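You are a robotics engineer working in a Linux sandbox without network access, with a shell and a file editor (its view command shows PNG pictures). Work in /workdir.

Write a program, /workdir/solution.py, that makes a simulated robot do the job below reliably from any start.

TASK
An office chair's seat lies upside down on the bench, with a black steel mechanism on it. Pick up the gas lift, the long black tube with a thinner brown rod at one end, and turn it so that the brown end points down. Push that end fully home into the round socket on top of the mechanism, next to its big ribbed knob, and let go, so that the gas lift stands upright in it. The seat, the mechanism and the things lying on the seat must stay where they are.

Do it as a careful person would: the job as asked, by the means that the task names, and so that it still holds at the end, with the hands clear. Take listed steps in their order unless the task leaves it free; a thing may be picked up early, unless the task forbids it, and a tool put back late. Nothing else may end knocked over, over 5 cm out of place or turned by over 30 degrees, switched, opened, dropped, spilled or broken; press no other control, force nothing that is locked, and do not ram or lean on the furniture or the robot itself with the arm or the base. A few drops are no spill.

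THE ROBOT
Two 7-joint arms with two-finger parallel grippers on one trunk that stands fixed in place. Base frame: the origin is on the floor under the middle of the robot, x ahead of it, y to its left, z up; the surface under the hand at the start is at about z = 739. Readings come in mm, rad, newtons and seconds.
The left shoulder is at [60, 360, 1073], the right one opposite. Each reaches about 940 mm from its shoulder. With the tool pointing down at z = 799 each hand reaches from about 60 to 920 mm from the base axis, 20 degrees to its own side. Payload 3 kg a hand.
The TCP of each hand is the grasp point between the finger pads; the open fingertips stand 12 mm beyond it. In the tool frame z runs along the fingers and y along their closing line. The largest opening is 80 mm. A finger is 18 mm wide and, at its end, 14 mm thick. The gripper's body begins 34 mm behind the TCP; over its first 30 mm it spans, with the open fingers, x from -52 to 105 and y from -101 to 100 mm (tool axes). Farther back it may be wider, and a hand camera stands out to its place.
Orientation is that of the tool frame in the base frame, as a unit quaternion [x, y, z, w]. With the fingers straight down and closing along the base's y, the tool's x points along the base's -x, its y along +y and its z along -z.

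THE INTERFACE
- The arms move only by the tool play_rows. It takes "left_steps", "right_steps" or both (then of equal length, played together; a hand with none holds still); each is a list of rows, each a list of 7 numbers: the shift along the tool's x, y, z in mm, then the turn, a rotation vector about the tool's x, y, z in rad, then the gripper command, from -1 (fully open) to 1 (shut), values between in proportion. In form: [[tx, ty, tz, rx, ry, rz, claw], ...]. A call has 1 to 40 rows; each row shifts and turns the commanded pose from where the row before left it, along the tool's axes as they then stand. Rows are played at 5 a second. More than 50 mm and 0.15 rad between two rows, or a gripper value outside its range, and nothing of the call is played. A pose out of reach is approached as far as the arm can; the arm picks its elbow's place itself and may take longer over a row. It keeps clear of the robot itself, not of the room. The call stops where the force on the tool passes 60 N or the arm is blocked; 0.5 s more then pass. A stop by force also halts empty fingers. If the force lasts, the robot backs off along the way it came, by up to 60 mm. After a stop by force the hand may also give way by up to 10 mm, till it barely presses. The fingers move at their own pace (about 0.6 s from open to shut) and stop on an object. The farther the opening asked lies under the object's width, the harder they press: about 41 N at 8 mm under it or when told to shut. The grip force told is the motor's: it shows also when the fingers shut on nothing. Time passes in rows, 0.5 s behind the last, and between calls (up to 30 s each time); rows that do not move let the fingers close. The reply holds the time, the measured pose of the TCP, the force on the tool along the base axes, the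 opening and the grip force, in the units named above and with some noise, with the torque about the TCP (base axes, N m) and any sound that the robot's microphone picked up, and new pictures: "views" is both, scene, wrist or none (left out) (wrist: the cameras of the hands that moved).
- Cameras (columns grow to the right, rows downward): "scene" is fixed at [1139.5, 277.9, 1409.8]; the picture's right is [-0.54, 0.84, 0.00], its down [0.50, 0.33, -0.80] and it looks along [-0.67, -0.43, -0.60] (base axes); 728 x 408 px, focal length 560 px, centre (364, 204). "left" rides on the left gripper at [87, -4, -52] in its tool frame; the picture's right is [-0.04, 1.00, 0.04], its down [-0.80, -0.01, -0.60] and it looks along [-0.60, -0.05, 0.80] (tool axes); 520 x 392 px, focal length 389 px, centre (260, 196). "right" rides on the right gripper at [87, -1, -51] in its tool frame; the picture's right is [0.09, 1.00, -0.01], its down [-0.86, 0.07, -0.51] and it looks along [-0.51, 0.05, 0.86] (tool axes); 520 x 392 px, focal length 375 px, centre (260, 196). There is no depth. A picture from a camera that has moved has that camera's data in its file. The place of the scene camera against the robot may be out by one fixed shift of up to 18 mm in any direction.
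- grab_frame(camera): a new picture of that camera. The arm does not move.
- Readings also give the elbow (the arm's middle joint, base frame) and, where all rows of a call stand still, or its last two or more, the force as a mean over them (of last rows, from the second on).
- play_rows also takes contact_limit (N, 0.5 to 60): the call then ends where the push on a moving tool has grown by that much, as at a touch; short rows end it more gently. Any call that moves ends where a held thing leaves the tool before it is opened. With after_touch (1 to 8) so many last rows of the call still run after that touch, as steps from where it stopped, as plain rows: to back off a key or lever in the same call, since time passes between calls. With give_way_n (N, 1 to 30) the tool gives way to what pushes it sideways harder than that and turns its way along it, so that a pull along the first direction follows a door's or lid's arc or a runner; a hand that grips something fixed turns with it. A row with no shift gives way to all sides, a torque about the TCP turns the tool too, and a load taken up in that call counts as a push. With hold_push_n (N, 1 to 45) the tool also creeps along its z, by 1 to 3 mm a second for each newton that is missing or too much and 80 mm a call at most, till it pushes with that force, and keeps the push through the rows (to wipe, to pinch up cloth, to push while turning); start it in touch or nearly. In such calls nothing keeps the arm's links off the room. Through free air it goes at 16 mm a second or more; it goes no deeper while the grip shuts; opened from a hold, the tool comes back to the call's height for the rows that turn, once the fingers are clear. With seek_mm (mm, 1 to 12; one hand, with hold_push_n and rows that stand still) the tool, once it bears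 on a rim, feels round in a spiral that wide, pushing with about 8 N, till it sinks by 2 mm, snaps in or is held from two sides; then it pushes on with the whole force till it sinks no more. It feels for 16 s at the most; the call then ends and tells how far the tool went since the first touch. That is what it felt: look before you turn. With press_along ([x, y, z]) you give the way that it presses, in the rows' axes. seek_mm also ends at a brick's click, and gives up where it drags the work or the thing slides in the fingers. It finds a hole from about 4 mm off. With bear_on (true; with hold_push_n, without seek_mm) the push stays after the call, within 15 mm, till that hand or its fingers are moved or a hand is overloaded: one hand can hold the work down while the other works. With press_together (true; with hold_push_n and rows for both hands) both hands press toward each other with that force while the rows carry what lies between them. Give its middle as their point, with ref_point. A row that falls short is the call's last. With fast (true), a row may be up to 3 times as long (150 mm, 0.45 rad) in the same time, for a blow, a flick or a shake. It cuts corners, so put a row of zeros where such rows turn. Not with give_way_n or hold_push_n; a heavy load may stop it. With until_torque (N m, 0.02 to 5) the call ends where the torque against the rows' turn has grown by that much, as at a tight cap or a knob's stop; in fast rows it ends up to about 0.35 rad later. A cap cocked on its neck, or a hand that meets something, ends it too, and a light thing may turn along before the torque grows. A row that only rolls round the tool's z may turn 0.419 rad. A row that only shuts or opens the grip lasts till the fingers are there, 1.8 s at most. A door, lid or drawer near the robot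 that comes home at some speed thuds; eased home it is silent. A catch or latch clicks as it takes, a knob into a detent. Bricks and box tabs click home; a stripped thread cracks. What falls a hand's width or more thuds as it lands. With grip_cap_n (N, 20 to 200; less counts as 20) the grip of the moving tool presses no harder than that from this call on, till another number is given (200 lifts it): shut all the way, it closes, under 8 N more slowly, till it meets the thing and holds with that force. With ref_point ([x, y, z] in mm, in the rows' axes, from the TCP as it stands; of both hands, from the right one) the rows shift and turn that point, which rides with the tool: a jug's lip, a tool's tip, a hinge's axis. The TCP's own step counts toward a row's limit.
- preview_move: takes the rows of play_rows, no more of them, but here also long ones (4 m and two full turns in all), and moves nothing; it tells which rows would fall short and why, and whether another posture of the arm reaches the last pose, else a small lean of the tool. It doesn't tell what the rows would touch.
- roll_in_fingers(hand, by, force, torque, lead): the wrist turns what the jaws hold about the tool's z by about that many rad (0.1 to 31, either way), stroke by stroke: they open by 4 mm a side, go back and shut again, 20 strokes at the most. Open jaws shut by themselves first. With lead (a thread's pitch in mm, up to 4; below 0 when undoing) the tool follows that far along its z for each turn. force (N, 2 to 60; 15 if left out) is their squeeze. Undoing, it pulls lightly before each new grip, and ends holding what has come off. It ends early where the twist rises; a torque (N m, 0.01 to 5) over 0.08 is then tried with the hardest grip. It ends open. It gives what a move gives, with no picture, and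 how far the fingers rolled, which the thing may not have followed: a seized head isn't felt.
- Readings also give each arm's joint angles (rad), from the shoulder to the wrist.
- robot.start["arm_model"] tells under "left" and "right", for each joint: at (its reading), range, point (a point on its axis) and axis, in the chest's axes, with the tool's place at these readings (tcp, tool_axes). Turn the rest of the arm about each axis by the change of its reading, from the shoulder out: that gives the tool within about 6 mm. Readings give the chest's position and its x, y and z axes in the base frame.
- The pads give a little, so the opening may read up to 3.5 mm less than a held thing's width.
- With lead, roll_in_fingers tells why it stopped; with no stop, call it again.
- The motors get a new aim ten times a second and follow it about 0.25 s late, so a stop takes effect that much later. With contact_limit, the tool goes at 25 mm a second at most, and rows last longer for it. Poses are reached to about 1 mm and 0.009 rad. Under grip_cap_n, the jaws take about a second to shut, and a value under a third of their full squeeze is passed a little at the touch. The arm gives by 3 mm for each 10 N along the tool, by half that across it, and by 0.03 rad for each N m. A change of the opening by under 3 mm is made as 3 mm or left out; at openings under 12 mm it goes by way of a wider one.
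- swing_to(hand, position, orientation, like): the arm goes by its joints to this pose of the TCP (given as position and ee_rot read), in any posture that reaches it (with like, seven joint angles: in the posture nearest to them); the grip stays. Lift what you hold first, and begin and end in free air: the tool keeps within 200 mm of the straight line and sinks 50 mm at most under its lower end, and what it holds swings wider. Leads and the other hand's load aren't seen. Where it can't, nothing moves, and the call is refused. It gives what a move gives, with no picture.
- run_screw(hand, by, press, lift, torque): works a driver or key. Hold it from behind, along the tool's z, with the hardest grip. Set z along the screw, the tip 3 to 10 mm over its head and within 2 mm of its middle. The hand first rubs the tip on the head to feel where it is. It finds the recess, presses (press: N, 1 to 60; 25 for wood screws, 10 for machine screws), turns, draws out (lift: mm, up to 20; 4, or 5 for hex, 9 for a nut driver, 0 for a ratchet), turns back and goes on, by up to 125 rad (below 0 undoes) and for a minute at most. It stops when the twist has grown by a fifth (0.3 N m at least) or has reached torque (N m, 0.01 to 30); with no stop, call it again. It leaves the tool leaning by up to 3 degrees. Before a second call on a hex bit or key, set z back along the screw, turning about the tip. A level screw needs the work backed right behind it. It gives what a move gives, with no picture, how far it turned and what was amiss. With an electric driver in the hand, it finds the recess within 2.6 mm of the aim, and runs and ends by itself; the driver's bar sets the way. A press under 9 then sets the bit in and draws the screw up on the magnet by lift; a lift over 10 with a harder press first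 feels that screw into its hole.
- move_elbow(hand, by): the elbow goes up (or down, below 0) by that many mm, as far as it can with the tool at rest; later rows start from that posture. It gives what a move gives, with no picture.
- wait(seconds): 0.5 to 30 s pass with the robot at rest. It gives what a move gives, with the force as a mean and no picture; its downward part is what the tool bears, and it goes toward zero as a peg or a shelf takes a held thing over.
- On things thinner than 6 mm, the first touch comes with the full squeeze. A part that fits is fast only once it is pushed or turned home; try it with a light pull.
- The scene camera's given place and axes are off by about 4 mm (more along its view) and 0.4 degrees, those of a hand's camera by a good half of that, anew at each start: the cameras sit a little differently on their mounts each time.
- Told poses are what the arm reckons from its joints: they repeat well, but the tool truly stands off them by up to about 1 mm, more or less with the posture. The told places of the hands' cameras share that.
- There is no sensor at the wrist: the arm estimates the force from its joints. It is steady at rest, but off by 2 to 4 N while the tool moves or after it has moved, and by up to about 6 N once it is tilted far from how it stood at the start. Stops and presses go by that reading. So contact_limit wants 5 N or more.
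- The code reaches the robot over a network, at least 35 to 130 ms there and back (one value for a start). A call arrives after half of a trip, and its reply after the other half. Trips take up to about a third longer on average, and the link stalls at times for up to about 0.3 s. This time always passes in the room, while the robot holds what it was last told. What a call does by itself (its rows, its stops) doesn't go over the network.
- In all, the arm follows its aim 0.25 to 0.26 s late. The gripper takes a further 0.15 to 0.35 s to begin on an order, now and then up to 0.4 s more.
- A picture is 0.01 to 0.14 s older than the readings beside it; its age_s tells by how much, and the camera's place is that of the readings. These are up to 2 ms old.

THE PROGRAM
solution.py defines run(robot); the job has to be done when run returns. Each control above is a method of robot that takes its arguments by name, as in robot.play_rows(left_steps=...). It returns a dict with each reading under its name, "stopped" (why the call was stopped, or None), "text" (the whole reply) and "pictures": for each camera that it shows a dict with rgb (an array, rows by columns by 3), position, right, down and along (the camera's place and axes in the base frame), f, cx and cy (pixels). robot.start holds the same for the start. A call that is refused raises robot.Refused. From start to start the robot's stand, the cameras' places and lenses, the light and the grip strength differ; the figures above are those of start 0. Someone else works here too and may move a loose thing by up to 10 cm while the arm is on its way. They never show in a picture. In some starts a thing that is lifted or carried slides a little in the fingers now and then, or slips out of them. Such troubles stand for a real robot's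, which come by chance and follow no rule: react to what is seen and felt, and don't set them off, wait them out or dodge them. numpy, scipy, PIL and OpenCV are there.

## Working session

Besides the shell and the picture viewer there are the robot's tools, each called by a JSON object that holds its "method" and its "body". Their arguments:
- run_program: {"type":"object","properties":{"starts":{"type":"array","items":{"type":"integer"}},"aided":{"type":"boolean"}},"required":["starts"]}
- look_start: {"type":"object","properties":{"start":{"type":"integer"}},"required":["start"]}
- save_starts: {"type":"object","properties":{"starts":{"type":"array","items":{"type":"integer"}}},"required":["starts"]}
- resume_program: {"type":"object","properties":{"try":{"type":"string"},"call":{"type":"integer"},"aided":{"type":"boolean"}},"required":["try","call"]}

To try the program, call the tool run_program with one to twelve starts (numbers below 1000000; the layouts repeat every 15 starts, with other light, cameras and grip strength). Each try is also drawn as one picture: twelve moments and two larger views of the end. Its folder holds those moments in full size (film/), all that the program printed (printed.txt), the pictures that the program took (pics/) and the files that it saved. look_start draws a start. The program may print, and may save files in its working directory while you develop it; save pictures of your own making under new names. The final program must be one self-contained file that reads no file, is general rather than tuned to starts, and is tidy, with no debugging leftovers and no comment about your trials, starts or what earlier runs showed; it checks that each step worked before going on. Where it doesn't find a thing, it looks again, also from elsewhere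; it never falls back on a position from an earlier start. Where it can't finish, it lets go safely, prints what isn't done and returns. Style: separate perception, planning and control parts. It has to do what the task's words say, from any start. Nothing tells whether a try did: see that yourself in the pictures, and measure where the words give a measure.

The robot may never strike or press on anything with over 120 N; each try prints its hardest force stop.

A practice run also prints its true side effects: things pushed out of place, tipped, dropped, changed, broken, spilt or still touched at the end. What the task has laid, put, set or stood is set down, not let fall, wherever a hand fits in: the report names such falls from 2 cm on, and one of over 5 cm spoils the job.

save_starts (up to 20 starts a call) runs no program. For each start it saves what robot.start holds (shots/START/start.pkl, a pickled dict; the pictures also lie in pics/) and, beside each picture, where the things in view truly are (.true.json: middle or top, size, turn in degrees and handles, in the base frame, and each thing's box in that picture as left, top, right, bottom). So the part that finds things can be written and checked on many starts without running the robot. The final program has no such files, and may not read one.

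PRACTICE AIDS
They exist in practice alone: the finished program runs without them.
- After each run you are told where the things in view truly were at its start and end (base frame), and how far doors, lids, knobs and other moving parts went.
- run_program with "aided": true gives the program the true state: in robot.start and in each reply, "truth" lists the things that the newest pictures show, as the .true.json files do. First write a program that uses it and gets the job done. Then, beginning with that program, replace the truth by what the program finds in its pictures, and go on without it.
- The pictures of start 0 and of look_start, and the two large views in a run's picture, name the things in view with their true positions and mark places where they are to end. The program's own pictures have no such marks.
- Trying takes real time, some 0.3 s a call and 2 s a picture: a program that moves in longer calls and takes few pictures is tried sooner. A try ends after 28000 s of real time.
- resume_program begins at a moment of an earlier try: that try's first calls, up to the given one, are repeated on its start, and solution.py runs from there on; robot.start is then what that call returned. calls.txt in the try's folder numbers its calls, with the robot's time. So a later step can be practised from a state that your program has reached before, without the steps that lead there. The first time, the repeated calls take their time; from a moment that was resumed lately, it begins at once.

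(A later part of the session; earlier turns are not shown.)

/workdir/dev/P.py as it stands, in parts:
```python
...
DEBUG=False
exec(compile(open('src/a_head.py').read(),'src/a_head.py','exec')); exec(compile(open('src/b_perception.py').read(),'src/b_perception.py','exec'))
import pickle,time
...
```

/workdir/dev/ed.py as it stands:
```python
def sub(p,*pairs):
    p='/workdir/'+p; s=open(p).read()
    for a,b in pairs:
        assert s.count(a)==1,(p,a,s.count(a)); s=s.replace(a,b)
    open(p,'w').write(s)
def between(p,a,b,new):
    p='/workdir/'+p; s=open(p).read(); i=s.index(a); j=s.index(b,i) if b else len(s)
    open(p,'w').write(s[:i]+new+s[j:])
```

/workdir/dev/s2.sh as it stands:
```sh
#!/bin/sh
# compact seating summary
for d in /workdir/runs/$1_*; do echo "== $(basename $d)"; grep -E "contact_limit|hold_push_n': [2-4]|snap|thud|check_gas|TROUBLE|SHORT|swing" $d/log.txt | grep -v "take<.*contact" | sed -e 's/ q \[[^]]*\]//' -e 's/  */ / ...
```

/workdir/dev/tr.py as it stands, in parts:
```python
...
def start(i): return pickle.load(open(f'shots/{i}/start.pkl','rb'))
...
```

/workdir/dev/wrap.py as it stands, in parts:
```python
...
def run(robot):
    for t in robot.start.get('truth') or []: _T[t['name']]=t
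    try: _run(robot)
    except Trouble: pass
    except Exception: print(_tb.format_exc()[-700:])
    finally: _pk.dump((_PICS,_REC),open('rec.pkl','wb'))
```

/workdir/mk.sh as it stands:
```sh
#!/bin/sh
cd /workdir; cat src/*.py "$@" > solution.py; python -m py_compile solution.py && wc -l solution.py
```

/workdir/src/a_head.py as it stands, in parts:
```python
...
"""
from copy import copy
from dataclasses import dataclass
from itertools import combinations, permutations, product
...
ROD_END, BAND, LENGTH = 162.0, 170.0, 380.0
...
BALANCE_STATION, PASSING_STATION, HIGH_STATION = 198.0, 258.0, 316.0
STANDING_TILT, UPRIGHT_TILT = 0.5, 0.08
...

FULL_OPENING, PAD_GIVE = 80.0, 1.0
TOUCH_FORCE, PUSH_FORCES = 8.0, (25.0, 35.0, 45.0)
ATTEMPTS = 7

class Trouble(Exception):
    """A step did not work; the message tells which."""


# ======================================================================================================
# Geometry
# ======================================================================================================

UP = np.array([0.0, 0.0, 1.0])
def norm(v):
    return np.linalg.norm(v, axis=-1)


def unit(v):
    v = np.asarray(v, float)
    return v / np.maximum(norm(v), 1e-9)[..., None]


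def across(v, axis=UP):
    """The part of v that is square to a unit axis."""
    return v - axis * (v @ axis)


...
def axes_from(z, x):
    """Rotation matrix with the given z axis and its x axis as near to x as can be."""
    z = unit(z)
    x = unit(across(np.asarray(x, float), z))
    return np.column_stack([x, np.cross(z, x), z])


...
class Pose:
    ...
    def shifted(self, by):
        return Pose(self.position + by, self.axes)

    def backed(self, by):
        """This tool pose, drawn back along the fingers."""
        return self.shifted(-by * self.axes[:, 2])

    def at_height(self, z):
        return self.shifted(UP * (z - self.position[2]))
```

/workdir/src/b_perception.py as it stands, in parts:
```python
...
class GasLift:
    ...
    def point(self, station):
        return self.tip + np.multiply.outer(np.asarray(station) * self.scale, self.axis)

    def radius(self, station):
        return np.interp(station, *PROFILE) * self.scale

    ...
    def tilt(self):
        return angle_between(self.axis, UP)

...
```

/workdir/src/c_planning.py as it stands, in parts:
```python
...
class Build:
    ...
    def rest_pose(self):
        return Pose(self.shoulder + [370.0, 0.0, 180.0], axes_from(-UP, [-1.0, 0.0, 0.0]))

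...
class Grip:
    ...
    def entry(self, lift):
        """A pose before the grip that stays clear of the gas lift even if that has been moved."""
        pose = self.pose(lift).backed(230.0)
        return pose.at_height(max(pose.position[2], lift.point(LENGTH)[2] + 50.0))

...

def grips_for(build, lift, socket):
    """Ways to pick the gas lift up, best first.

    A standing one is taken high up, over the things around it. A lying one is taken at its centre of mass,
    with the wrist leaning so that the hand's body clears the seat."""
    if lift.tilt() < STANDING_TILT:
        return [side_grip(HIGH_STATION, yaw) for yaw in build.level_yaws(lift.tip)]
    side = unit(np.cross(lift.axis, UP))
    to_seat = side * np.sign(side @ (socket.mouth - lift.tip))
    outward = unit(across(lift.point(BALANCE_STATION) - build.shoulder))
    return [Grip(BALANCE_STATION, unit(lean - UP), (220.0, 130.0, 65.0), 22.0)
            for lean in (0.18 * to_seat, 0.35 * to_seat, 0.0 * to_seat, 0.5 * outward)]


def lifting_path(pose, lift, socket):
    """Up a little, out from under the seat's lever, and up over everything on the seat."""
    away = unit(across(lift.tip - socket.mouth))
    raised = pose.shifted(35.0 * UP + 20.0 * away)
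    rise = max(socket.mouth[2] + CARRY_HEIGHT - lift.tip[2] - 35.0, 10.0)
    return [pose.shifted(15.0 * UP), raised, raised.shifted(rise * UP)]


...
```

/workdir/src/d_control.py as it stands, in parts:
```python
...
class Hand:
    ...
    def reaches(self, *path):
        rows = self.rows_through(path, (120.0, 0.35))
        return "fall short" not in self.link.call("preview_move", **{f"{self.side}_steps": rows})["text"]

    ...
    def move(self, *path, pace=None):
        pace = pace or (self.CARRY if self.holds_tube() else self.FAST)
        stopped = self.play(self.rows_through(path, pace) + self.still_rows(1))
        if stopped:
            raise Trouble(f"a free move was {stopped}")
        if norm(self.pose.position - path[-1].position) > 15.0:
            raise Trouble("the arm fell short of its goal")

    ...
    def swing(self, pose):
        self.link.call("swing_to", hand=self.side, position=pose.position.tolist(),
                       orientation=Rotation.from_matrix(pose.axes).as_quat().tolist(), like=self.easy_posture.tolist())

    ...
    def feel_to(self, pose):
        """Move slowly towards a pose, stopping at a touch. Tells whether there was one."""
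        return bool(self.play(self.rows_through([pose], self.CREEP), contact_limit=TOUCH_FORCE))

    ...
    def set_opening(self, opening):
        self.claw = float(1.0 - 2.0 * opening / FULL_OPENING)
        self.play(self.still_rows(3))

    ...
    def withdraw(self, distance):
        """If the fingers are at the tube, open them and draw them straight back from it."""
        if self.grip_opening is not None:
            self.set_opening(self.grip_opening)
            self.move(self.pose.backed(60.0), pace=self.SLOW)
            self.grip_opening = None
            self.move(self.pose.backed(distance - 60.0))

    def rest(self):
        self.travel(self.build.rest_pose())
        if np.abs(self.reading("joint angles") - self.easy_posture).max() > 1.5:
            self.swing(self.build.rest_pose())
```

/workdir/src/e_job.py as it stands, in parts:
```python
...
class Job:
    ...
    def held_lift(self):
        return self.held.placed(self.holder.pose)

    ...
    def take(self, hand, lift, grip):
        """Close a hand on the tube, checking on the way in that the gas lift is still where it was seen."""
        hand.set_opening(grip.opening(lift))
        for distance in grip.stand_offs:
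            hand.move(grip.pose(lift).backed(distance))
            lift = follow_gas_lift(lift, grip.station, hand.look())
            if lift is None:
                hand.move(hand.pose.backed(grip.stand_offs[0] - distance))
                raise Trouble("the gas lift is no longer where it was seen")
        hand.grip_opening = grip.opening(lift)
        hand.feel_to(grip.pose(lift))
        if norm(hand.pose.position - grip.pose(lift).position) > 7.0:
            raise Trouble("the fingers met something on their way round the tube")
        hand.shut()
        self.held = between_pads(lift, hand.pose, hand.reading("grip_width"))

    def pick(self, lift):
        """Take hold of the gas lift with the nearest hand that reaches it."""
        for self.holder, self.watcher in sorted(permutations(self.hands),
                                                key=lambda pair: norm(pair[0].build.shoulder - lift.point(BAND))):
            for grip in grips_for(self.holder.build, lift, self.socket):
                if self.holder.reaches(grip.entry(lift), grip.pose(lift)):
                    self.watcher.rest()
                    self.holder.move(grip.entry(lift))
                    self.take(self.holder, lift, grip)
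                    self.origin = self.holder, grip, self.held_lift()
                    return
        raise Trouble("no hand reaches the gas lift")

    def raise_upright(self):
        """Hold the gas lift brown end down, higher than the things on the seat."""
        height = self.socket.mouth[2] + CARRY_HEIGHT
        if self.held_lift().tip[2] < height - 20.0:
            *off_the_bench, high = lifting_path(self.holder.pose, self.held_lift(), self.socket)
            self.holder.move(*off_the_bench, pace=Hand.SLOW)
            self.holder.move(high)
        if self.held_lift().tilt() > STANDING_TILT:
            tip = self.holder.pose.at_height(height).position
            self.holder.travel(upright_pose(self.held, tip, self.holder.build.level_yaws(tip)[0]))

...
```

{"method": "run_program", "body": {"starts": [0,1,8,9,10,11,12,13,14], "aided": true}}

```text
start 0: the program ran to its end; ended at 76 s after 59 calls; force stops 0; side effects: none; picture: runs/027_start0/film.png
truly, at the start (base frame, mm): tilt housing middle [739.0, 71.0, 852.0], turned to -0.0 degrees (shut 0.0, open 10.0); gas lift outer tube middle [777.0, -290.0, 1028.0], slid to -0.0 (shut 0.0, open 106.0); tilt tension knob middle [693.0, 76.0, 908.0], turned to 0.0 degrees (shut 0.0, open 720.0); seat height lever middle [755.0, -154.0, 867.0], turned to -0.0 degrees (shut 0.0, open 9.0); gas lift middle [777.0, -290.0, 835.0], turned -98.0 degrees; machine screw middle [634.0, 29.0, 830.0], turned -97.0 degrees; long cross-head screwdriver middle [616.0, -30.0, 832.0], turned -21.0 degrees; machine screw middle [744.0, 160.0, 824.0], turned 73.0 degrees; oil can middle [551.0, -596.0, 838.0], turned 106.0 degrees; chair tilt mechanism middle [760.0, 68.0, 840.0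], turned -97.0 degrees; chair seat middle [754.0, 68.0, 785.0], turned -97.0 degrees; sponge middle [730.0, -544.0, 757.0]
truly, at the end (base frame, mm): tilt housing middle [739.0, 71.0, 852.0], turned to -0.0 degrees (shut 0.0, open 10.0); gas lift outer tube middle [785.0, 65.0, 1154.0], slid to -0.0 (shut 0.0, open 106.0); gas lift middle [785.0, 65.0, 962.0], turned -74.0 degrees; tilt tension knob middle [693.0, 76.0, 908.0], turned to 0.0 degrees (shut 0.0, open 720.0); machine screw middle [744.0, 160.0, 824.0], turned 73.0 degrees; seat height lever middle [755.0, -154.0, 867.0], turned to -0.0 degrees (shut 0.0, open 9.0); chair tilt mechanism middle [760.0, 68.0, 840.0], turned -97.0 degrees; long cross-head screwdriver middle [616.0, -30.0, 832.0], turned -21.0 degrees; chair seat middle [754.0, 68.0, 785.0], turned -97.0 degrees
truly, parts that move: tilt housing turns from 0 (shut) to 10 (open) degrees: -0 at the start, -0 to -0 on the way, -0 at the end; gas lift outer tube slides from 0 (shut) to 106 (open) mm: -0 at the start, -0 to -0 on the way, -0 at the end; tilt tension knob turns from 0 (shut) to 720 (open) degrees: 0 at the start, 0 to 0 on the way, 0 at the end; seat height lever turns from 0 (shut) to 9 (open) degrees: -0 at the start, -0 to -0 on the way, -0 at the end
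Done: the gas lift stands in the socket, pushed home.

start 1: the program ran to its end; ended at 111 s after 89 calls; force stops 0; side effects: none; picture: runs/027_start1/film.png
truly, at the start (base frame, mm): tilt housing middle [742.0, 202.0, 778.0], turned to -0.0 degrees (shut 0.0, open 10.0); tilt tension knob middle [700.0, 202.0, 830.0], turned to 0.0 degrees (shut 0.0, open 720.0); machine screw middle [736.0, 283.0, 753.0], turned 80.0 degrees; machine screw middle [652.0, 152.0, 759.0], turned -90.0 degrees; chair tilt mechanism middle [761.0, 202.0, 768.0], turned -90.0 degrees; long cross-head screwdriver middle [642.0, 97.0, 761.0], turned -14.0 degrees; chair seat middle [756.0, 202.0, 718.0], turned -90.0 degrees; gas lift outer tube middle [553.0, -125.0, 700.0], slid to -0.0 (shut 0.0, open 97.0); seat height lever middle [782.0, 1.0, 793.0], turned to -0.0 degrees (shut 0.0, open 9.0); gas lift middle [727.0, -108.0, 700.0], turned -84.0 degrees
truly, at the end (base frame, mm): tilt housing middle [740.0, 205.0, 778.0], turned to -0.0 degrees (shut 0.0, open 10.0); gas lift outer tube middle [782.0, 205.0, 1054.0], slid to -0.0 (shut 0.0, open 97.0); gas lift middle [782.0, 205.0, 879.0], turned -139.0 degrees; tilt tension knob middle [697.0, 204.0, 830.0], turned to 0.0 degrees (shut 0.0, open 720.0); seat height lever middle [781.0, 4.0, 793.0], turned to -0.0 degrees (shut 0.0, open 9.0); long cross-head screwdriver middle [641.0, 97.0, 760.0], turned -16.0 degrees; chair tilt mechanism middle [759.0, 205.0, 768.0], turned -89.0 degrees; machine screw middle [651.0, 153.0, 759.0], turned -90.0 degrees; chair seat middle [756.0, 202.0, 718.0], turned -90.0 degrees
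truly, parts that move: tilt housing turns from 0 (shut) to 10 (open) degrees: -0 at the start, -0 to -0 on the way, -0 at the end; tilt tension knob turns from 0 (shut) to 720 (open) degrees: 0 at the start, 0 to 0 on the way, 0 at the end; gas lift outer tube slides from 0 (shut) to 97 (open) mm: -0 at the start, -0 to -0 on the way, -0 at the end; seat height lever turns from 0 (shut) to 9 (open) degrees: -0 at the start, -0 to -0 on the way, -0 at the end
Done: the gas lift stands in the socket, pushed home.

start 8: the program ran to its end; ended at 89 s after 66 calls; force stops 0; side effects: none; picture: runs/027_start8/film.png
truly, at the start (base frame, mm): tilt housing middle [724.0, 52.0, 859.0], turned to -0.0 degrees (shut 0.0, open 10.0); gas lift outer tube middle [766.0, -297.0, 1036.0], slid to -0.0 (shut 0.0, open 107.0); tilt tension knob middle [677.0, 56.0, 916.0], turned to 0.0 degrees (shut 0.0, open 720.0); kitchen roll middle [537.0, -428.0, 869.0], turned -85.0 degrees; machine screw middle [725.0, 142.0, 831.0], turned 75.0 degrees; seat height lever middle [748.0, -173.0, 875.0], turned to -0.0 degrees (shut 0.0, open 9.0); machine screw middle [619.0, 6.0, 837.0], turned -95.0 degrees; long cross-head screwdriver middle [604.0, -54.0, 840.0], turned -19.0 degrees; chair tilt mechanism middle [745.0, 50.0, 847.0], turned -95.0 degrees; gas lift middle [766.0, -297.0, 842.0], turned -99.0 degrees; chair seat middle [739.0, 50.0, 793.0], turned -95.0 degrees
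truly, at the end (base frame, mm): tilt housing middle [722.0, 52.0, 859.0], turned to -0.0 degrees (shut 0.0, open 10.0); gas lift outer tube middle [769.0, 49.0, 1163.0], slid to -0.0 (shut 0.0, open 107.0); gas lift middle [769.0, 49.0, 970.0], turned -73.0 degrees; tilt tension knob middle [676.0, 56.0, 916.0], turned to 0.0 degrees (shut 0.0, open 720.0); machine screw middle [725.0, 142.0, 831.0], turned 75.0 degrees; seat height lever middle [747.0, -172.0, 875.0], turned to -0.0 degrees (shut 0.0, open 9.0); machine screw middle [619.0, 6.0, 837.0], turned -95.0 degrees; chair tilt mechanism middle [744.0, 51.0, 847.0], turned -94.0 degrees; long cross-head screwdriver middle [603.0, -54.0, 839.0], turned -18.0 degrees; chair seat middle [739.0, 50.0, 793.0], turned -95.0 degrees
truly, parts that move: tilt housing turns from 0 (shut) to 10 (open) degrees: -0 at the start, -0 to -0 on the way, -0 at the end; gas lift outer tube slides from 0 (shut) to 107 (open) mm: -0 at the start, -0 to -0 on the way, -0 at the end; tilt tension knob turns from 0 (shut) to 720 (open) degrees: 0 at the start, 0 to 0 on the way, 0 at the end; seat height lever turns from 0 (shut) to 9 (open) degrees: -0 at the start, -0 to -0 on the way, -0 at the end
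Done: the gas lift stands in the socket, pushed home.

start 9: the program ran to its end; ended at 73 s after 59 calls; force stops 0; side effects: none; picture: runs/027_start9/film.png
truly, at the start (base frame, mm): tilt housing middle [685.0, 135.0, 864.0], turned to -0.0 degrees (shut 0.0, open 10.0); gas lift outer tube middle [726.0, -226.0, 1040.0], slid to -0.0 (shut 0.0, open 106.0); gas lift middle [726.0, -226.0, 847.0], turned -90.0 degrees; seat height lever middle [716.0, -88.0, 879.0], turned to -0.0 degrees (shut 0.0, open 9.0); tilt tension knob middle [639.0, 138.0, 920.0], turned to 0.0 degrees (shut 0.0, open 720.0); mug middle [566.0, -387.0, 802.0], turned -173.0 degrees; long cross-head screwdriver middle [569.0, 26.0, 845.0], turned -17.0 degrees; machine screw middle [684.0, 224.0, 836.0], turned 77.0 degrees; chair tilt mechanism middle [707.0, 134.0, 852.0], turned -93.0 degrees; machine screw middle [583.0, 86.0, 842.0], turned -93.0 degrees; chair seat middle [701.0, 134.0, 797.0], turned -93.0 degrees; sponge middle [782.0, -483.0, 769.0]
truly, at the end (base frame, mm): tilt housing middle [684.0, 135.0, 864.0], turned to -0.0 degrees (shut 0.0, open 10.0); gas lift outer tube middle [730.0, 132.0, 1167.0], slid to -0.0 (shut 0.0, open 106.0); gas lift middle [730.0, 132.0, 974.0], turned -65.0 degrees; tilt tension knob middle [637.0, 137.0, 920.0], turned to 0.0 degrees (shut 0.0, open 720.0); machine screw middle [684.0, 224.0, 836.0], turned 77.0 degrees; seat height lever middle [714.0, -88.0, 879.0], turned to -0.0 degrees (shut 0.0, open 9.0); chair tilt mechanism middle [705.0, 134.0, 852.0], turned -93.0 degrees; long cross-head screwdriver middle [569.0, 26.0, 845.0], turned -17.0 degrees; machine screw middle [583.0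, 86.0, 842.0], turned -93.0 degrees; chair seat middle [701.0, 134.0, 797.0], turned -93.0 degrees
truly, parts that move: tilt housing turns from 0 (shut) to 10 (open) degrees: -0 at the start, -0 to -0 on the way, -0 at the end; gas lift outer tube slides from 0 (shut) to 106 (open) mm: -0 at the start, -0 to -0 on the way, -0 at the end; seat height lever turns from 0 (shut) to 9 (open) degrees: -0 at the start, -0 to -0 on the way, -0 at the end; tilt tension knob turns from 0 (shut) to 720 (open) degrees: 0 at the start, 0 to 0 on the way, 0 at the end
Done: the gas lift stands in the socket, pushed home.

start 10: the program ran to its end; ended at 286 s after 260 calls; force stops 0; side effects: none; picture: runs/027_start10/film.png
truly, at the start (base frame, mm): tilt housing middle [835.0, 120.0, 733.0], turned to -0.0 degrees (shut 0.0, open 10.0); gas lift outer tube middle [628.0, -151.0, 658.0], slid to -0.0 (shut 0.0, open 92.0); tilt tension knob middle [795.0, 124.0, 782.0], turned to 0.0 degrees (shut 0.0, open 720.0); gas lift middle [794.0, -171.0, 658.0], turned -97.0 degrees; seat height lever middle [853.0, -75.0, 746.0], turned to -0.0 degrees (shut 0.0, open 9.0); long cross-head screwdriver middle [730.0, 30.0, 716.0], turned -20.0 degrees; machine screw middle [744.0, 82.0, 714.0], turned -96.0 degrees; machine screw middle [838.0, 197.0, 709.0], turned 74.0 degrees; chair tilt mechanism middle [853.0, 118.0, 723.0], turned -96.0 degrees
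truly, at the end (base frame, mm): tilt housing middle [835.0, 120.0, 733.0], turned to -0.0 degrees (shut 0.0, open 10.0); gas lift outer tube middle [875.0, 116.0, 996.0], slid to -0.0 (shut 0.0, open 92.0); gas lift middle [875.0, 116.0, 828.0], turned -150.0 degrees; tilt tension knob middle [794.0, 124.0, 782.0], turned to 0.0 degrees (shut 0.0, open 720.0); seat height lever middle [852.0, -75.0, 746.0], turned to -0.0 degrees (shut 0.0, open 9.0); machine screw middle [838.0, 198.0, 709.0], turned 74.0 degrees; long cross-head screwdriver middle [730.0, 31.0, 716.0], turned -20.0 degrees; chair tilt mechanism middle [853.0, 118.0, 723.0], turned -96.0 degrees; machine screw middle [744.0, 83.0, 714.0], turned -96.0 degrees; chair seat middle [848.0, 119.0, 675.0], turned -96.0 degrees
truly, parts that move: tilt housing turns from 0 (shut) to 10 (open) degrees: -0 at the start, -0 to -0 on the way, -0 at the end; gas lift outer tube slides from 0 (shut) to 92 (open) mm: -0 at the start, -0 to -0 on the way, -0 at the end; tilt tension knob turns from 0 (shut) to 720 (open) degrees: 0 at the start, 0 to 0 on the way, 0 at the end; seat height lever turns from 0 (shut) to 9 (open) degrees: -0 at the start, -0 to -0 on the way, -0 at the end; castor wheel turns from 0 (shut) to 360 (open) degrees: 108.4 at the start, 108.4 to 108.4 on the way, 108.4 at the end; castor wheel turns from 0 (shut) to 360 (open) degrees: 165.6 at the start, 165.6 to 165.6 on the way, 165.6 at the end
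Setback: the gas lift slipped out of the fingers.
Setback: the gas lift slipped out of the fingers.
Setback: the gas lift slipped out of the fingers.
Setback: the gas lift slipped out of the fingers.
Done: the gas lift stands in the socket, pushed home.

start 11: the program ran to its end; ended at 107 s after 89 calls; force stops 0; side effects: none; picture: runs/027_start11/film.png
truly, at the start (base frame, mm): tilt housing middle [677.0, 254.0, 855.0], turned to -0.0 degrees (shut 0.0, open 10.0); gas lift outer tube middle [782.0, -104.0, 1033.0], slid to -0.0 (shut 0.0, open 107.0); tilt tension knob middle [630.0, 249.0, 912.0], turned to 0.0 degrees (shut 0.0, open 720.0); machine screw middle [661.0, 343.0, 828.0], turned 86.0 degrees; machine screw middle [582.0, 189.0, 833.0], turned -84.0 degrees; seat height lever middle [743.0, 36.0, 871.0], turned to -0.0 degrees (shut 0.0, open 9.0); chair tilt mechanism middle [698.0, 256.0, 844.0], turned -84.0 degrees; long cross-head screwdriver middle [578.0, 127.0, 836.0], turned -8.0 degrees; gas lift middle [782.0, -104.0, 838.0], turned -80.0 degrees; chair seat middle [692.0, 255.0, 788.0], turned -84.0 degrees; oil can middle [585.0, -309.0, 842.0], turned -144.0 degrees
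truly, at the end (base frame, mm): tilt housing middle [677.0, 254.0, 855.0], turned to -0.0 degrees (shut 0.0, open 10.0); gas lift outer tube middle [724.0, 259.0, 1161.0], slid to -0.0 (shut 0.0, open 107.0); gas lift middle [724.0, 259.0, 966.0], turned -25.0 degrees; seat height lever middle [743.0, 36.0, 871.0], turned to -0.0 degrees (shut 0.0, open 9.0); tilt tension knob middle [630.0, 249.0, 912.0], turned to 0.0 degrees (shut 0.0, open 720.0); long cross-head screwdriver middle [578.0, 127.0, 836.0], turned -8.0 degrees; machine screw middle [661.0, 343.0, 828.0], turned 86.0 degrees; chair tilt mechanism middle [698.0, 256.0, 844.0], turned -84.0 degrees; machine screw middle [582.0, 189.0, 833.0], turned -84.0 degrees; chair seat middle [692.0, 255.0, 788.0], turned -84.0 degrees
truly, parts that move: tilt housing turns from 0 (shut) to 10 (open) degrees: -0 at the start, -0 to -0 on the way, -0 at the end; gas lift outer tube slides from 0 (shut) to 107 (open) mm: -0 at the start, -0 to -0 on the way, -0 at the end; tilt tension knob turns from 0 (shut) to 720 (open) degrees: 0 at the start, 0 to 0 on the way, 0 at the end; seat height lever turns from 0 (shut) to 9 (open) degrees: -0 at the start, -0 to -0 on the way, -0 at the end
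Done: the gas lift stands in the socket, pushed home.

start 12: the program ran to its end; ended at 77 s after 61 calls; force stops 0; side effects: none; picture: runs/027_start12/film.png
truly, at the start (base frame, mm): tilt housing middle [697.0, 194.0, 836.0], turned to -0.0 degrees (shut 0.0, open 10.0); tilt tension knob middle [650.0, 191.0, 892.0], turned to 0.0 degrees (shut 0.0, open 720.0); seat height lever middle [752.0, -21.0, 851.0], turned to -0.0 degrees (shut 0.0, open 9.0); gas lift middle [698.0, -157.0, 751.0], turned -86.0 degrees; machine screw middle [602.0, 135.0, 815.0], turned -86.0 degrees; gas lift outer tube middle [508.0, -169.0, 751.0], slid to -0.0 (shut 0.0, open 105.0); machine screw middle [685.0, 282.0, 809.0], turned 83.0 degrees; chair tilt mechanism middle [717.0, 196.0, 825.0], turned -86.0 degrees; long cross-head screwdriver middle [595.0, 74.0, 817.0], turned -10.0 degrees; chair seat middle [712.0, 195.0, 771.0], turned -86.0 degrees; sponge middle [871.0, -430.0, 742.0]
truly, at the end (base frame, mm): tilt housing middle [697.0, 194.0, 836.0], turned to -0.0 degrees (shut 0.0, open 10.0); gas lift outer tube middle [743.0, 197.0, 1135.0], slid to -0.0 (shut 0.0, open 105.0); gas lift middle [743.0, 197.0, 945.0], turned -173.0 degrees; seat height lever middle [752.0, -21.0, 851.0], turned to -0.0 degrees (shut 0.0, open 9.0); tilt tension knob middle [650.0, 191.0, 892.0], turned to 0.0 degrees (shut 0.0, open 720.0); long cross-head screwdriver middle [595.0, 74.0, 817.0], turned -10.0 degrees; machine screw middle [602.0, 134.0, 815.0], turned -86.0 degrees; chair tilt mechanism middle [717.0, 195.0, 825.0], turned -86.0 degrees; machine screw middle [685.0, 282.0, 809.0], turned 83.0 degrees; chair seat middle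 [712.0, 195.0, 771.0], turned -86.0 degrees
truly, parts that move: tilt housing turns from 0 (shut) to 10 (open) degrees: -0 at the start, -0 to -0 on the way, -0 at the end; tilt tension knob turns from 0 (shut) to 720 (open) degrees: 0 at the start, 0 to 0 on the way, 0 at the end; seat height lever turns from 0 (shut) to 9 (open) degrees: -0 at the start, -0 to -0 on the way, -0 at the end; gas lift outer tube slides from 0 (shut) to 105 (open) mm: -0 at the start, -0 to -0 on the way, -0 at the end
Done: the gas lift stands in the socket, pushed home.

start 13: the program ran to its end; ended at 294 s after 282 calls; force stops 0; side effects: none; picture: runs/027_start13/film.png
truly, at the start (base frame, mm): tilt housing middle [771.0, 71.0, 769.0], turned to -0.0 degrees (shut 0.0, open 10.0); gas lift outer tube middle [562.0, -249.0, 692.0], slid to -0.0 (shut 0.0, open 96.0); tilt tension knob middle [728.0, 73.0, 820.0], turned to 0.0 degrees (shut 0.0, open 720.0); gas lift middle [736.0, -244.0, 692.0], turned -88.0 degrees; seat height lever middle [796.0, -131.0, 783.0], turned to -0.0 degrees (shut 0.0, open 9.0); long cross-head screwdriver middle [665.0, -27.0, 751.0], turned -18.0 degrees; machine screw middle [678.0, 28.0, 749.0], turned -94.0 degrees; machine screw middle [770.0, 152.0, 744.0], turned 76.0 degrees; chair tilt mechanism middle [790.0, 70.0, 758.0], turned -94.0 degrees; chair seat middle [784.0, 69.0, 709.0], turned -94.0 degrees
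truly, at the end (base frame, mm): tilt housing middle [771.0, 71.0, 769.0], turned to -0.0 degrees (shut 0.0, open 10.0)
truly, parts that move: tilt housing turns from 0 (shut) to 10 (open) degrees: -0 at the start, -0 to -0 on the way, -0 at the end; gas lift outer tube slides from 0 (shut) to 96 (open) mm: -0 at the start, -0 to -0 on the way, -0 at the end; tilt tension knob turns from 0 (shut) to 720 (open) degrees: 0 at the start, 0 to 0 on the way, 0 at the end; seat height lever turns from 0 (shut) to 9 (open) degrees: -0 at the start, -0 to -0 on the way, -0 at the end
Setback: the gas lift slipped out of the fingers.
Setback: the fingers met something on their way round the tube.
Setback: the fingers met something on their way round the tube.
Setback: the fingers met something on their way round the tube.
Setback: the fingers met something on their way round the tube.
Setback: the fingers met something on their way round the tube.
Setback: the fingers met something on their way round the tube.
Not done: the gas lift is not home in the socket.

start 14: the program ran to its end; ended at 133 s after 104 calls; force stops 0; side effects: none; picture: runs/027_start14/film.png
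truly, at the start (base frame, mm): tilt housing middle [712.0, 88.0, 857.0], turned to -0.0 degrees (shut 0.0, open 10.0); gas lift outer tube middle [760.0, -277.0, 1034.0], slid to -0.0 (shut 0.0, open 107.0); tilt tension knob middle [665.0, 90.0, 914.0], turned to 0.0 degrees (shut 0.0, open 720.0); seat height lever middle [742.0, -136.0, 872.0], turned to -0.0 degrees (shut 0.0, open 9.0); machine screw middle [711.0, 178.0, 829.0], turned 76.0 degrees; gas lift middle [760.0, -277.0, 840.0], turned -88.0 degrees; long cross-head screwdriver middle [595.0, -21.0, 837.0], turned -18.0 degrees; chair tilt mechanism middle [733.0, 87.0, 845.0], turned -93.0 degrees; machine screw middle [609.0, 39.0, 835.0], turned -93.0 degrees; chair seat middle [728.0, 86.0, 790.0], turned -93.0 degrees
truly, at the end (base frame, mm): tilt housing middle [712.0, 88.0, 857.0], turned to -0.0 degrees (shut 0.0, open 10.0); gas lift outer tube middle [759.0, 85.0, 1161.0], slid to -0.0 (shut 0.0, open 107.0); gas lift middle [759.0, 85.0, 967.0], turned -66.0 degrees; tilt tension knob middle [665.0, 90.0, 914.0], turned to 0.0 degrees (shut 0.0, open 720.0); machine screw middle [711.0, 178.0, 829.0], turned 76.0 degrees; seat height lever middle [742.0, -137.0, 872.0], turned to -0.0 degrees (shut 0.0, open 9.0); chair tilt mechanism middle [733.0, 86.0, 845.0], turned -93.0 degrees; long cross-head screwdriver middle [595.0, -21.0, 837.0], turned -18.0 degrees; chair seat middle [727.0, 86.0, 790.0], turned -93.0 degrees; machine screw middle [609.0, 39.0, 835.0], turned -93.0 degrees
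truly, parts that move: tilt housing turns from 0 (shut) to 10 (open) degrees: -0 at the start, -0 to -0 on the way, -0 at the end; gas lift outer tube slides from 0 (shut) to 107 (open) mm: -0 at the start, -0 to -0 on the way, -0 at the end; tilt tension knob turns from 0 (shut) to 720 (open) degrees: 0 at the start, 0 to 0 on the way, 0 at the end; seat height lever turns from 0 (shut) to 9 (open) degrees: -0 at the start, -0 to -0 on the way, -0 at the end
Setback: the gas lift slipped out of the fingers.
Done: the gas lift stands in the socket, pushed home.
```

```bash
cd /workdir && dev/s2.sh 027
```

```text
== 027_start0
48 low r {8.0} [ 784.7 63.9 1196.8] F [-2.5 -2.4 -3.7] w 52.2 
52  r {25.0} [ 784.5 63.7 1197.3] F [ 4.1 -0.8 24.9] w 52.2 snap 
 ax [-0.48 0.55 57.3 ]
== 027_start1
78 low l {8.0} [ 785.8 199.7 1042.6] F [0.1 0.4 1.9] w 47.1 
81 settle< l [ 786.7 197.3 1039.1] F [ 4.7 -2.2 -1.1] w 47.1 snap 
82  l {25.0} [ 786.8 197.2 1039.1] F [-0.1 -0.2 25.7] w 47.1 
 ax [ 0.22 1.54 57.28]
== 027_start10
!! TROUBLE the gas lift slipped out of the fingers
!! TROUBLE the gas lift slipped out of the fingers
121 raise_upright r [ 692.7 -202.3 946.7] F [ 0.8 1.9 -2.9] w 0.0 thud STOP
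!! TROUBLE the gas lift slipped out of the fingers
!! TROUBLE the gas lift slipped out of the fingers
249 low l {8.0} [874.4 114.6 989.3] F [ 2.2 2.3 -0.3] w 45.4 
253  l {25.0} [875.3 114.7 989.6] F [ 0.9 3.2 24.5] w 45.4 snap 
 ax [-0.76 -1.02 57.29]
== 027_start11
78 low l {8.0} [ 720.9 261.9 1154.2] F [-1.1 -0.9 0.3] w 52.4 
82  l {25.0} [ 721.5 262.9 1155.4] F [ 1.4 2.3 24. ] w 52.4 snap 
 ax [-1.14 -1.59 57.27]
== 027_start12
50 low r {8.0} [ 743.3 195.8 1056.6] F [-2.4 -0.9 -2.6] w 51.2 
54  r {25.0} [ 742.7 199.6 1056.8] F [-0.5 5.5 24.7] w 51.4 snap 
 ax [-0.35 0.42 57.3 ]
== 027_start13
!! TROUBLE the gas lift slipped out of the fingers
!! TROUBLE the fingers met something on their way round the tube
!! TROUBLE the fingers met something on their way round the tube
!! TROUBLE the fingers met something on their way round the tube
!! TROUBLE the fingers met something on their way round the tube
!! TROUBLE the fingers met something on their way round the tube
!! TROUBLE the fingers met something on their way round the tube
== 027_start14
35 raise_upright r [ 761.1 -296.7 1324.5] F [-0.8 2.6 -1.8] w 21.4 thud STOP
!! TROUBLE the gas lift slipped out of the fingers
93 low r {8.0} [ 759.2 83.7 1228.5] F [-1.8 0.4 -4.8] w 52.2 STOP
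97  r {25.0} [ 759.5 83.1 1229.8] F [ 7.1 3.1 24.8] w 52.2 snap 
 ax [-0.64 1.07 57.29]
== 027_start8
54 low r {8.0} [ 768.5 45.2 1202.9] F [-1. 1. 1.1] w 52.4 
58  r {25.0} [ 767.3 45.2 1202.9] F [-0.1 1.6 24.9] w 52.4 
59  r {35.0} [ 767.8 44.3 1199.3] F [ 1.8 1.5 33.1] w 52.4 snap 
 ax [ 0.33 0.07 57.3 ]
== 027_start9
48 low r {8.0} [ 731.4 131.7 1210.5] F [ 0.2 0.2 -5.8] w 52.0 
52  r {25.0} [ 729.9 131.1 1210.5] F [ 3.3 -0.6 24.8] w 52.0 snap 
 ax [-0.57 0.68 57.29]
```

```bash
cd /workdir && cat > dev/S <<'EOF'
#!/bin/sh
grep -E "$2" /workdir/runs/$1/log.txt | sed -e 's/ q \[[^]]*\]//' -e 's/  */ /g' -e 's/play_ //' | cut -c1-${3:-200}
EOF
chmod +x dev/S; dev/S 027_start10 'raise_up|find_gas|take<pick.*(contact|w 4)' 190 | head -30; echo; dev/S 027_start13 'raise_up|find_gas|take<pick.*(contact|w 4)' 190 | head -12; echo; dev/S 027_start14 'raise_up|find_gas|take<pick.*(contact|w 5)' 220 | head -12
```

```text
 >> find_gas_lift lift [ 876.28 -172.81 659.82] ax [-56.91 6.69 0.49] k 0.945 err tip [-0.12 8.12 1.82] s260 [-6.12 8.12 3.92] k 1.025
32 t 31.4 take<pick r {'contact_limit': 8.0} [ 692.8 -157.5 660.9] F [ 2.6 -0.2 -0.4] w 69.1 
33 t 33.4 take<pick r [ 692.5 -157.3 660.6] F [ 2.3 -0.3 -0.8] w 45.1 
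34 t 35.0 raise_upright r [ 692.2 -177.3 695.9] F [ 1.7 -0.6 -0.7] w 34.9 stopped in row 6 (right hand): the held thing left the tool; the commanded pose is now the measured one 
 >> find_gas_lift lift [ 876.13 -178.62 658.6 ] ax [-56.92 6.55 0.7 ] k 0.947 err tip [-0.34 7.76 0.6 ] s260 [-6.77 8.79 3.62] k 1.027
74 t 75.4 take<pick r {'contact_limit': 8.0} [ 690.7 -165.4 660.5] F [ 1. 0.5 -0.8] w 68.8 
75 t 77.0 take<pick r [ 690.7 -165.4 660.6] F [ 1.6 -0.4 -0.7] w 45.4 
76 t 78.8 raise_upright r [ 691. -184.9 696.9] F [ 2.4 1.5 -0.2] w 35.5 stopped in row 6 (right hand): the held thing left the tool; the commanded pose is now the measured one 
 >> find_gas_lift lift [ 873.84 -191.66 661.26] ax [-57.03 5.52 -0.35] k 0.932 err tip [-1.73 8.75 3.26] s260 [-4.3 7.79 1.77] k 1.010
116 t 117.9 take<pick r {'contact_limit': 8.0} [ 693.7 -181.5 660.4] F [ 0.9 0.7 -1.3] w 69.4 
117 t 119.5 take<pick r [ 693.5 -181.5 660.3] F [ 2.9 -0.5 -0.6] w 45.4 
118 t 121.2 raise_upright r [ 693.3 -200.9 695. ] F [ 1.6 -0.3 -11.1] w 45.4 
119 t 123.2 raise_upright r [ 692.5 -202.1 859.2] F [ 2.1 -0.2 -10.2] w 45.4 
121 t 125.9 raise_upright r [ 692.7 -202.3 946.7] F [ 0.8 1.9 -2.9] w 0.0 thud stopped in row 11 (right hand): the held thing left the tool; the commanded pose is now the measured one 
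 >> find_gas_lift lift [ 844.88 -236.3 657.32] ax [-55.99 -12.18 -0.07] k 0.938 err tip [ 0.71 7.37 -0.68] s260 [-3. 5.59 -0.96] k 1.017
161 t 166.1 take<pick r {'contact_limit': 8.0} [ 664.1 -280.6 658. ] F [ 0.9 -1.3 -0.7] w 68.5 
162 t 167.9 take<pick r [ 664.5 -280.6 658. ] F [ 2.1 -0.9 -0.9] w 45.4 
163 t 170.1 raise_upright r [ 663.2 -300.8 694.1] F [ 2.1 0.7 -1.6] w 0.0 stopped in row 6 (right hand): the held thing left the tool; the commanded pose is now the measured one 
 >> find_gas_lift lift [ 843.63 -251.22 657.71] ax [-56.07 -11.79 0.29] k 0.944 err tip [ 1.36 7.93 -0.29] s260 [-4.11 6.09 0.95] k 1.024
203 t 209.8 take<pick r {'contact_limit': 8.0} [ 663.3 -294.3 658.6] F [ 1.8 0. -0.9] w 68.5 
204 t 211.3 take<pick r [ 663. -294.7 658.5] F [ 3.1 0.4 -0.8] w 45.8 
205 t 213.1 raise_upright r [ 660.9 -315.1 693.4] F [ 2.7 0.7 -9.8] w 45.8 
206 t 215.1 raise_upright r [ 661. -313.9 858.6] F [ 2.3 0. -10.4] w 45.8 
208 t 221.1 raise_upright r [ 660.9 -315.3 1043.2] F [ 0.3 2.9 -12.7] w 45.8 

 >> find_gas_lift lift [ 821.06 -240.15 695.94] ax [-57.27 -1.79 -0.87] k 0.968 err tip [-1.41 1.36 3.94] s260 [-3.04 0.7 0.13] k 1.007
32 t 33.1 take<pick r {'contact_limit': 8.0} [ 630.7 -244.5 694.4] F [-2.7 1.6 0. ] w 69.9 
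33 t 34.8 take<pick r [ 630.6 -244.7 694.3] F [-1. 1. -0.4] w 46.9 
34 t 36.5 raise_upright r [ 631.8 -264.7 729.3] F [-1.6 1.6 0. ] w 36.9 stopped in row 6 (right hand): the held thing left the tool; the commanded pose is now the measured one 
 >> find_gas_lift lift [ 814.11 -186.3 700.22] ax [-57.21 -2.95 -1.47] k 0.937 err tip [-8.3 1.73 9.22] s260 [-1.82 0.67 2.98] k 0.975
74 t 78.2 take<pick r {'contact_limit': 8.0} [ 629.3 -201.5 729.9] F [-1.9 1.3 2.2] w 70.1 stopped in row 9 (right hand): the force on the tool changed by as much as was asked; the commanded
 >> find_gas_lift lift [ 810.84 -186.6 700.17] ax [-57.21 -3.05 -0.72] k 0.921 err tip [-11.57 1.43 9.17] s260 [-0.92 0.16 6.17] k 0.958
114 t 118.8 take<pick r {'contact_limit': 8.0} [ 628.4 -201.4 728.2] F [-1.2 0.1 2.4] w 67.3 stopped in row 10 (right hand): the force on the tool changed by as much as was asked; the comman
 >> find_gas_lift lift [ 810.02 -187.04 704.16] ax [-57.14 -3.19 -2.76] k 0.906 err tip [-12.39 0.99 13.16] s260 [ 2.27 -0.63 1.79] k 0.943
154 t 159.7 take<pick r {'contact_limit': 8.0} [ 629.4 -201.7 727.9] F [-2.1 1.7 1.3] w 67.3 stopped in row 9 (right hand): the force on the tool changed by as much as was asked; the command
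 >> find_gas_lift lift [ 813.85 -187.11 700.09] ax [-57.23 -2.58 -1.06] k 0.941 err tip [-8.56 0.92 9.09] s260 [-3.2 1.4 4.55] k 0.979
194 t 201.2 take<pick r {'contact_limit': 8.0} [ 628.2 -202. 729.4] F [-0.8 0.1 -0.2] w 70.1 stopped in row 9 (right hand): the force on the tool changed by as much as was asked; the command

 >> find_gas_lift lift [ 755.38 -274.08 751.05] ax [ 0.86 -0.22 57.29] k 1.039 err tip [-4.62 2.92 7.05] s260 [-0.57 1.87 -0.17] k 0.974
32 t 33.6 take<pick r {'contact_limit': 8.0} [ 761.6 -277.9 1080. ] F [-0.1 1.7 -0.9] w 80.0 
33 t 35.3 take<pick r [ 761.3 -277.4 1080.2] F [-1.2 2.1 1.6] w 52.4 
34 t 37.1 raise_upright r [ 761.4 -297.2 1114.1] F [ -1.8 1.6 -12.7] w 52.4 
35 t 39.5 raise_upright r [ 761.1 -296.7 1324.5] F [-0.8 2.6 -1.8] w 21.4 thud stopped in row 9 (right hand): the held thing left the tool; the commanded pose is now the measured one 
 >> find_gas_lift lift [ 754.07 -296.18 752.3 ] ax [ 0.96 -0.08 57.29] k 1.034 err tip [ -7.53 -1.98 -25.71] s260 [ -1.31 2.84 -34.3 ] k 0.969
75 t 85.4 take<pick r {'contact_limit': 8.0} [ 761.8 -300. 1079.8] F [-0.8 1.5 -2.6] w 79.5 
76 t 87.0 take<pick r [ 761.7 -299.9 1079.9] F [-0.8 1.5 -3. ] w 52.4 
77 t 89.3 raise_upright r [ 761.8 -319.5 1114. ] F [ -1.4 0.9 -10.6] w 52.4 
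78 t 91.8 raise_upright r [ 762.8 -320.3 1322.9] F [ -1.4 2.2 -11.1] w 52.4 
```

View /workdir/runs/027_start13/film.png

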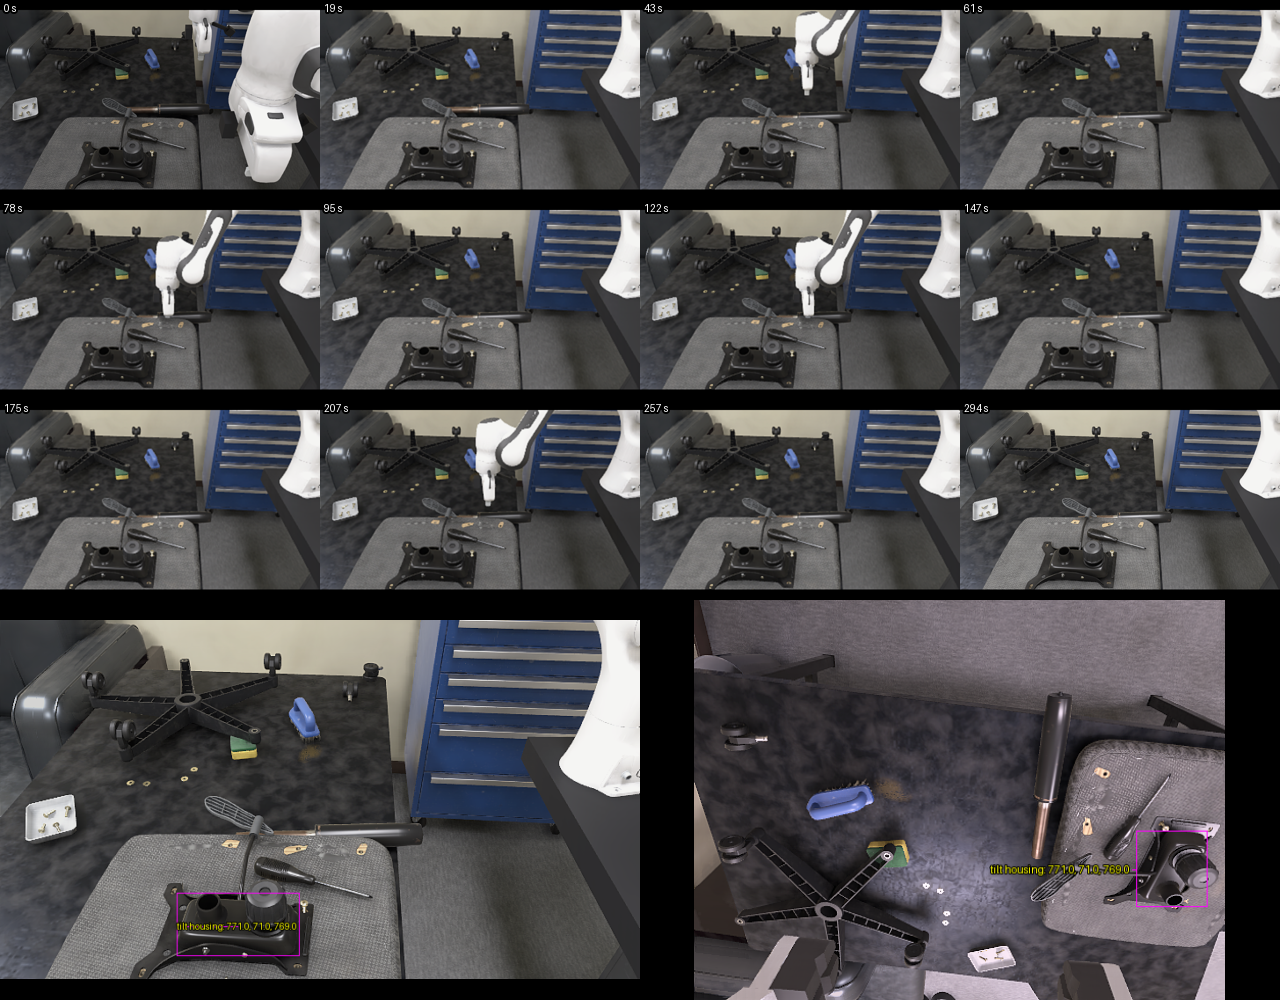

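```bash
cd /workdir && cat > /tmp/ed4.py <<'EOF'
import sys; sys.path.insert(0,'dev')
from ed import *
sub('src/a_head.py',('ATTEMPTS = 7','ATTEMPTS = 12'),
('''    """A step did not work; the message tells which."""
''','''    """A step did not work; the message tells which."""


class NoRoom(Trouble):
    """Something next to the tube keeps the fingers from going round it."""
'''))
sub('src/c_planning.py',
('''    side = unit(np.cross(lift.axis, UP))
    to_seat = side * np.sign(side @ (socket.mouth - lift.tip))
''','''    to_seat = side_towards(lift, socket.mouth)
'''),
('''def grips_for(''','''def side_towards(lift, point):
    """The level direction across a lying gas lift that faces a point."""
    side = unit(np.cross(lift.axis, UP))
    return side * np.copysign(1.0, side @ (point - lift.tip))


def grips_for('''),
('''def lifting_path(''','''def rolling_stroke(lift, socket):
    """Where shut fingertips bear on top of a lying tube, and their shift that rolls it away from the seat."""
    pose = Pose(lift.point(BALANCE_STATION), axes_from(across(-UP, lift.axis), lift.axis))
    return pose.backed(lift.radius(BALANCE_STATION) + FINGERTIP), -45.0 * side_towards(lift, socket.mouth)


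def lifting_path('''))
sub('src/a_head.py',('FULL_OPENING, PAD_GIVE = 80.0, 1.0','FULL_OPENING, FINGERTIP, PAD_GIVE = 80.0, 12.0, 1.0'))
sub('src/e_job.py',('raise Trouble("the fingers met','raise NoRoom("the fingers met'))
between('src/e_job.py','    def pick(self','    def raise_upright','''    def roll_clear(self, lift):
        """Roll a lying gas lift a little away from the seat, to make room for a finger."""
        hand = self.holder
        on_top, stroke = rolling_stroke(lift, self.socket)
        hand.withdraw(80.0)
        hand.set_opening(0.0)
        hand.move(on_top.backed(60.0))
        if hand.feel_to(on_top.backed(-15.0)) and norm(hand.pose.position - on_top.position) < 15.0:
            hand.move(hand.pose.shifted(stroke), pace=Hand.CREEP)
        hand.move(hand.pose.backed(200.0))
        hand.set_opening(FULL_OPENING)

    def go_to_entry(self, lift):
        """Bring the nearest hand that reaches the gas lift to the entry of a grip, and give that grip."""
        pairs = sorted(permutations(self.hands), key=lambda pair: norm(pair[0].build.shoulder - lift.point(BAND)))
        for self.holder, self.watcher in pairs:
            self.watcher.rest()
            grips = grips_for(self.holder.build, lift, self.socket)
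            for grip in grips:
                if self.holder.reaches(grip.entry(lift), grip.pose(lift)):
                    self.holder.move(grip.entry(lift))
                    return grip
            for grip in grips:
                with suppress(Trouble):
                    self.holder.swing(grip.entry(lift).at_height(self.holder.pose.position[2]))
                    if self.holder.reaches(grip.entry(lift), grip.pose(lift)):
                        self.holder.move(grip.entry(lift))
                        return grip
        raise Trouble("no hand reaches the gas lift")

    def pick(self, lift):
        grip = self.go_to_entry(lift)
        try:
            self.take(self.holder, lift, grip)
        except NoRoom:
            if lift.tilt() > STANDING_TILT:
                self.roll_clear(lift)
            raise
        self.origin = self.holder, grip, self.held_lift()

''')
between('src/e_job.py','    def go_to_entry','    def pick(self','''    def choose_grip(self, lift):
        """Make the nearest hand that reaches the gas lift the holder, changing its arm's posture if need be."""
        pairs = sorted(permutations(self.hands), key=lambda pair: norm(pair[0].build.shoulder - lift.point(BAND)))
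        for self.holder, self.watcher in pairs:
            self.watcher.rest()
            for turn_first, grip in product((False, True), grips_for(self.holder.build, lift, self.socket)):
                if turn_first:
                    with suppress(Trouble):
                        self.holder.swing(Pose(self.holder.build.rest_pose().position, grip.pose(lift).axes))
                if self.holder.reaches(grip.entry(lift), grip.pose(lift)):
                    return grip
        raise Trouble("no hand reaches the gas lift")

''')
sub('src/e_job.py',('''        grip = self.go_to_entry(lift)
''','''        grip = self.choose_grip(lift)
        self.holder.move(grip.entry(lift))
'''))
sub('src/a_head.py',('from copy import copy\n','from contextlib import suppress\nfrom copy import copy\n'))
sub('dev/wrap.py',('''    for t in robot.start.get('truth') or []: _T[t['name']]=t
''','''    if 'arm_model' not in robot.start:
        robot.start['arm_model']={s:{'point':[[60.,y,0.]]} for s,y in(('left',360.),('right',-360.))}
        robot.start['pictures']={s:robot.grab_frame(camera=s)['pictures'][s] for s in('left','right')}
    for t in robot.start.get('truth') or []: _T[t['name']]=t
'''))
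EOF
python /tmp/ed4.py && ./mk.sh dev/wrap.py; dev/S 027_start13 '^(3[4-9]|4[0-5]) ' 130
```

```text
1154 solution.py
34 t 36.5 raise_upright r [ 631.8 -264.7 729.3] F [-1.6 1.6 0. ] w 36.9 stopped in row 6 (right hand): the held thing left the too
35 t 38.1 clear_empty_hands wait r [ 631.7 -264.8 729.3] F [-1.6 1.7 0.2] w 0.0 
37 t 39.3 clear_empty_hands l [ 430.1 360.2 1253.7] F [ 0. 1.3 -0.6] w 80.0 
38 t 41.4 clear_empty_hands r [ 631.7 -264.8 729.3] F [-1.6 1.7 0.2] w 70.1 
39 t 43.4 clear_empty_hands r [ 631.4 -276.1 788. ] F [-1.1 1.2 0.2] w 70.1 
40 t 45.1 clear_empty_hands r [ 630.6 -307.2 955.5] F [-2.6 0.7 -0.8] w 70.1 
42 t 48.0 clear_empty_hands r [ 429.1 -361.1 1252.8] F [-0.5 0.3 0. ] w 70.1 
43 t 49.1 step_back<survey r [ 429.2 -361. 1252.8] F [-0.5 0.4 0.1] w 70.1 
44 t 50.1 step_back<survey l [ 430.1 360. 1253.3] F [-2.2 -1.3 0.4] w 80.0 
```

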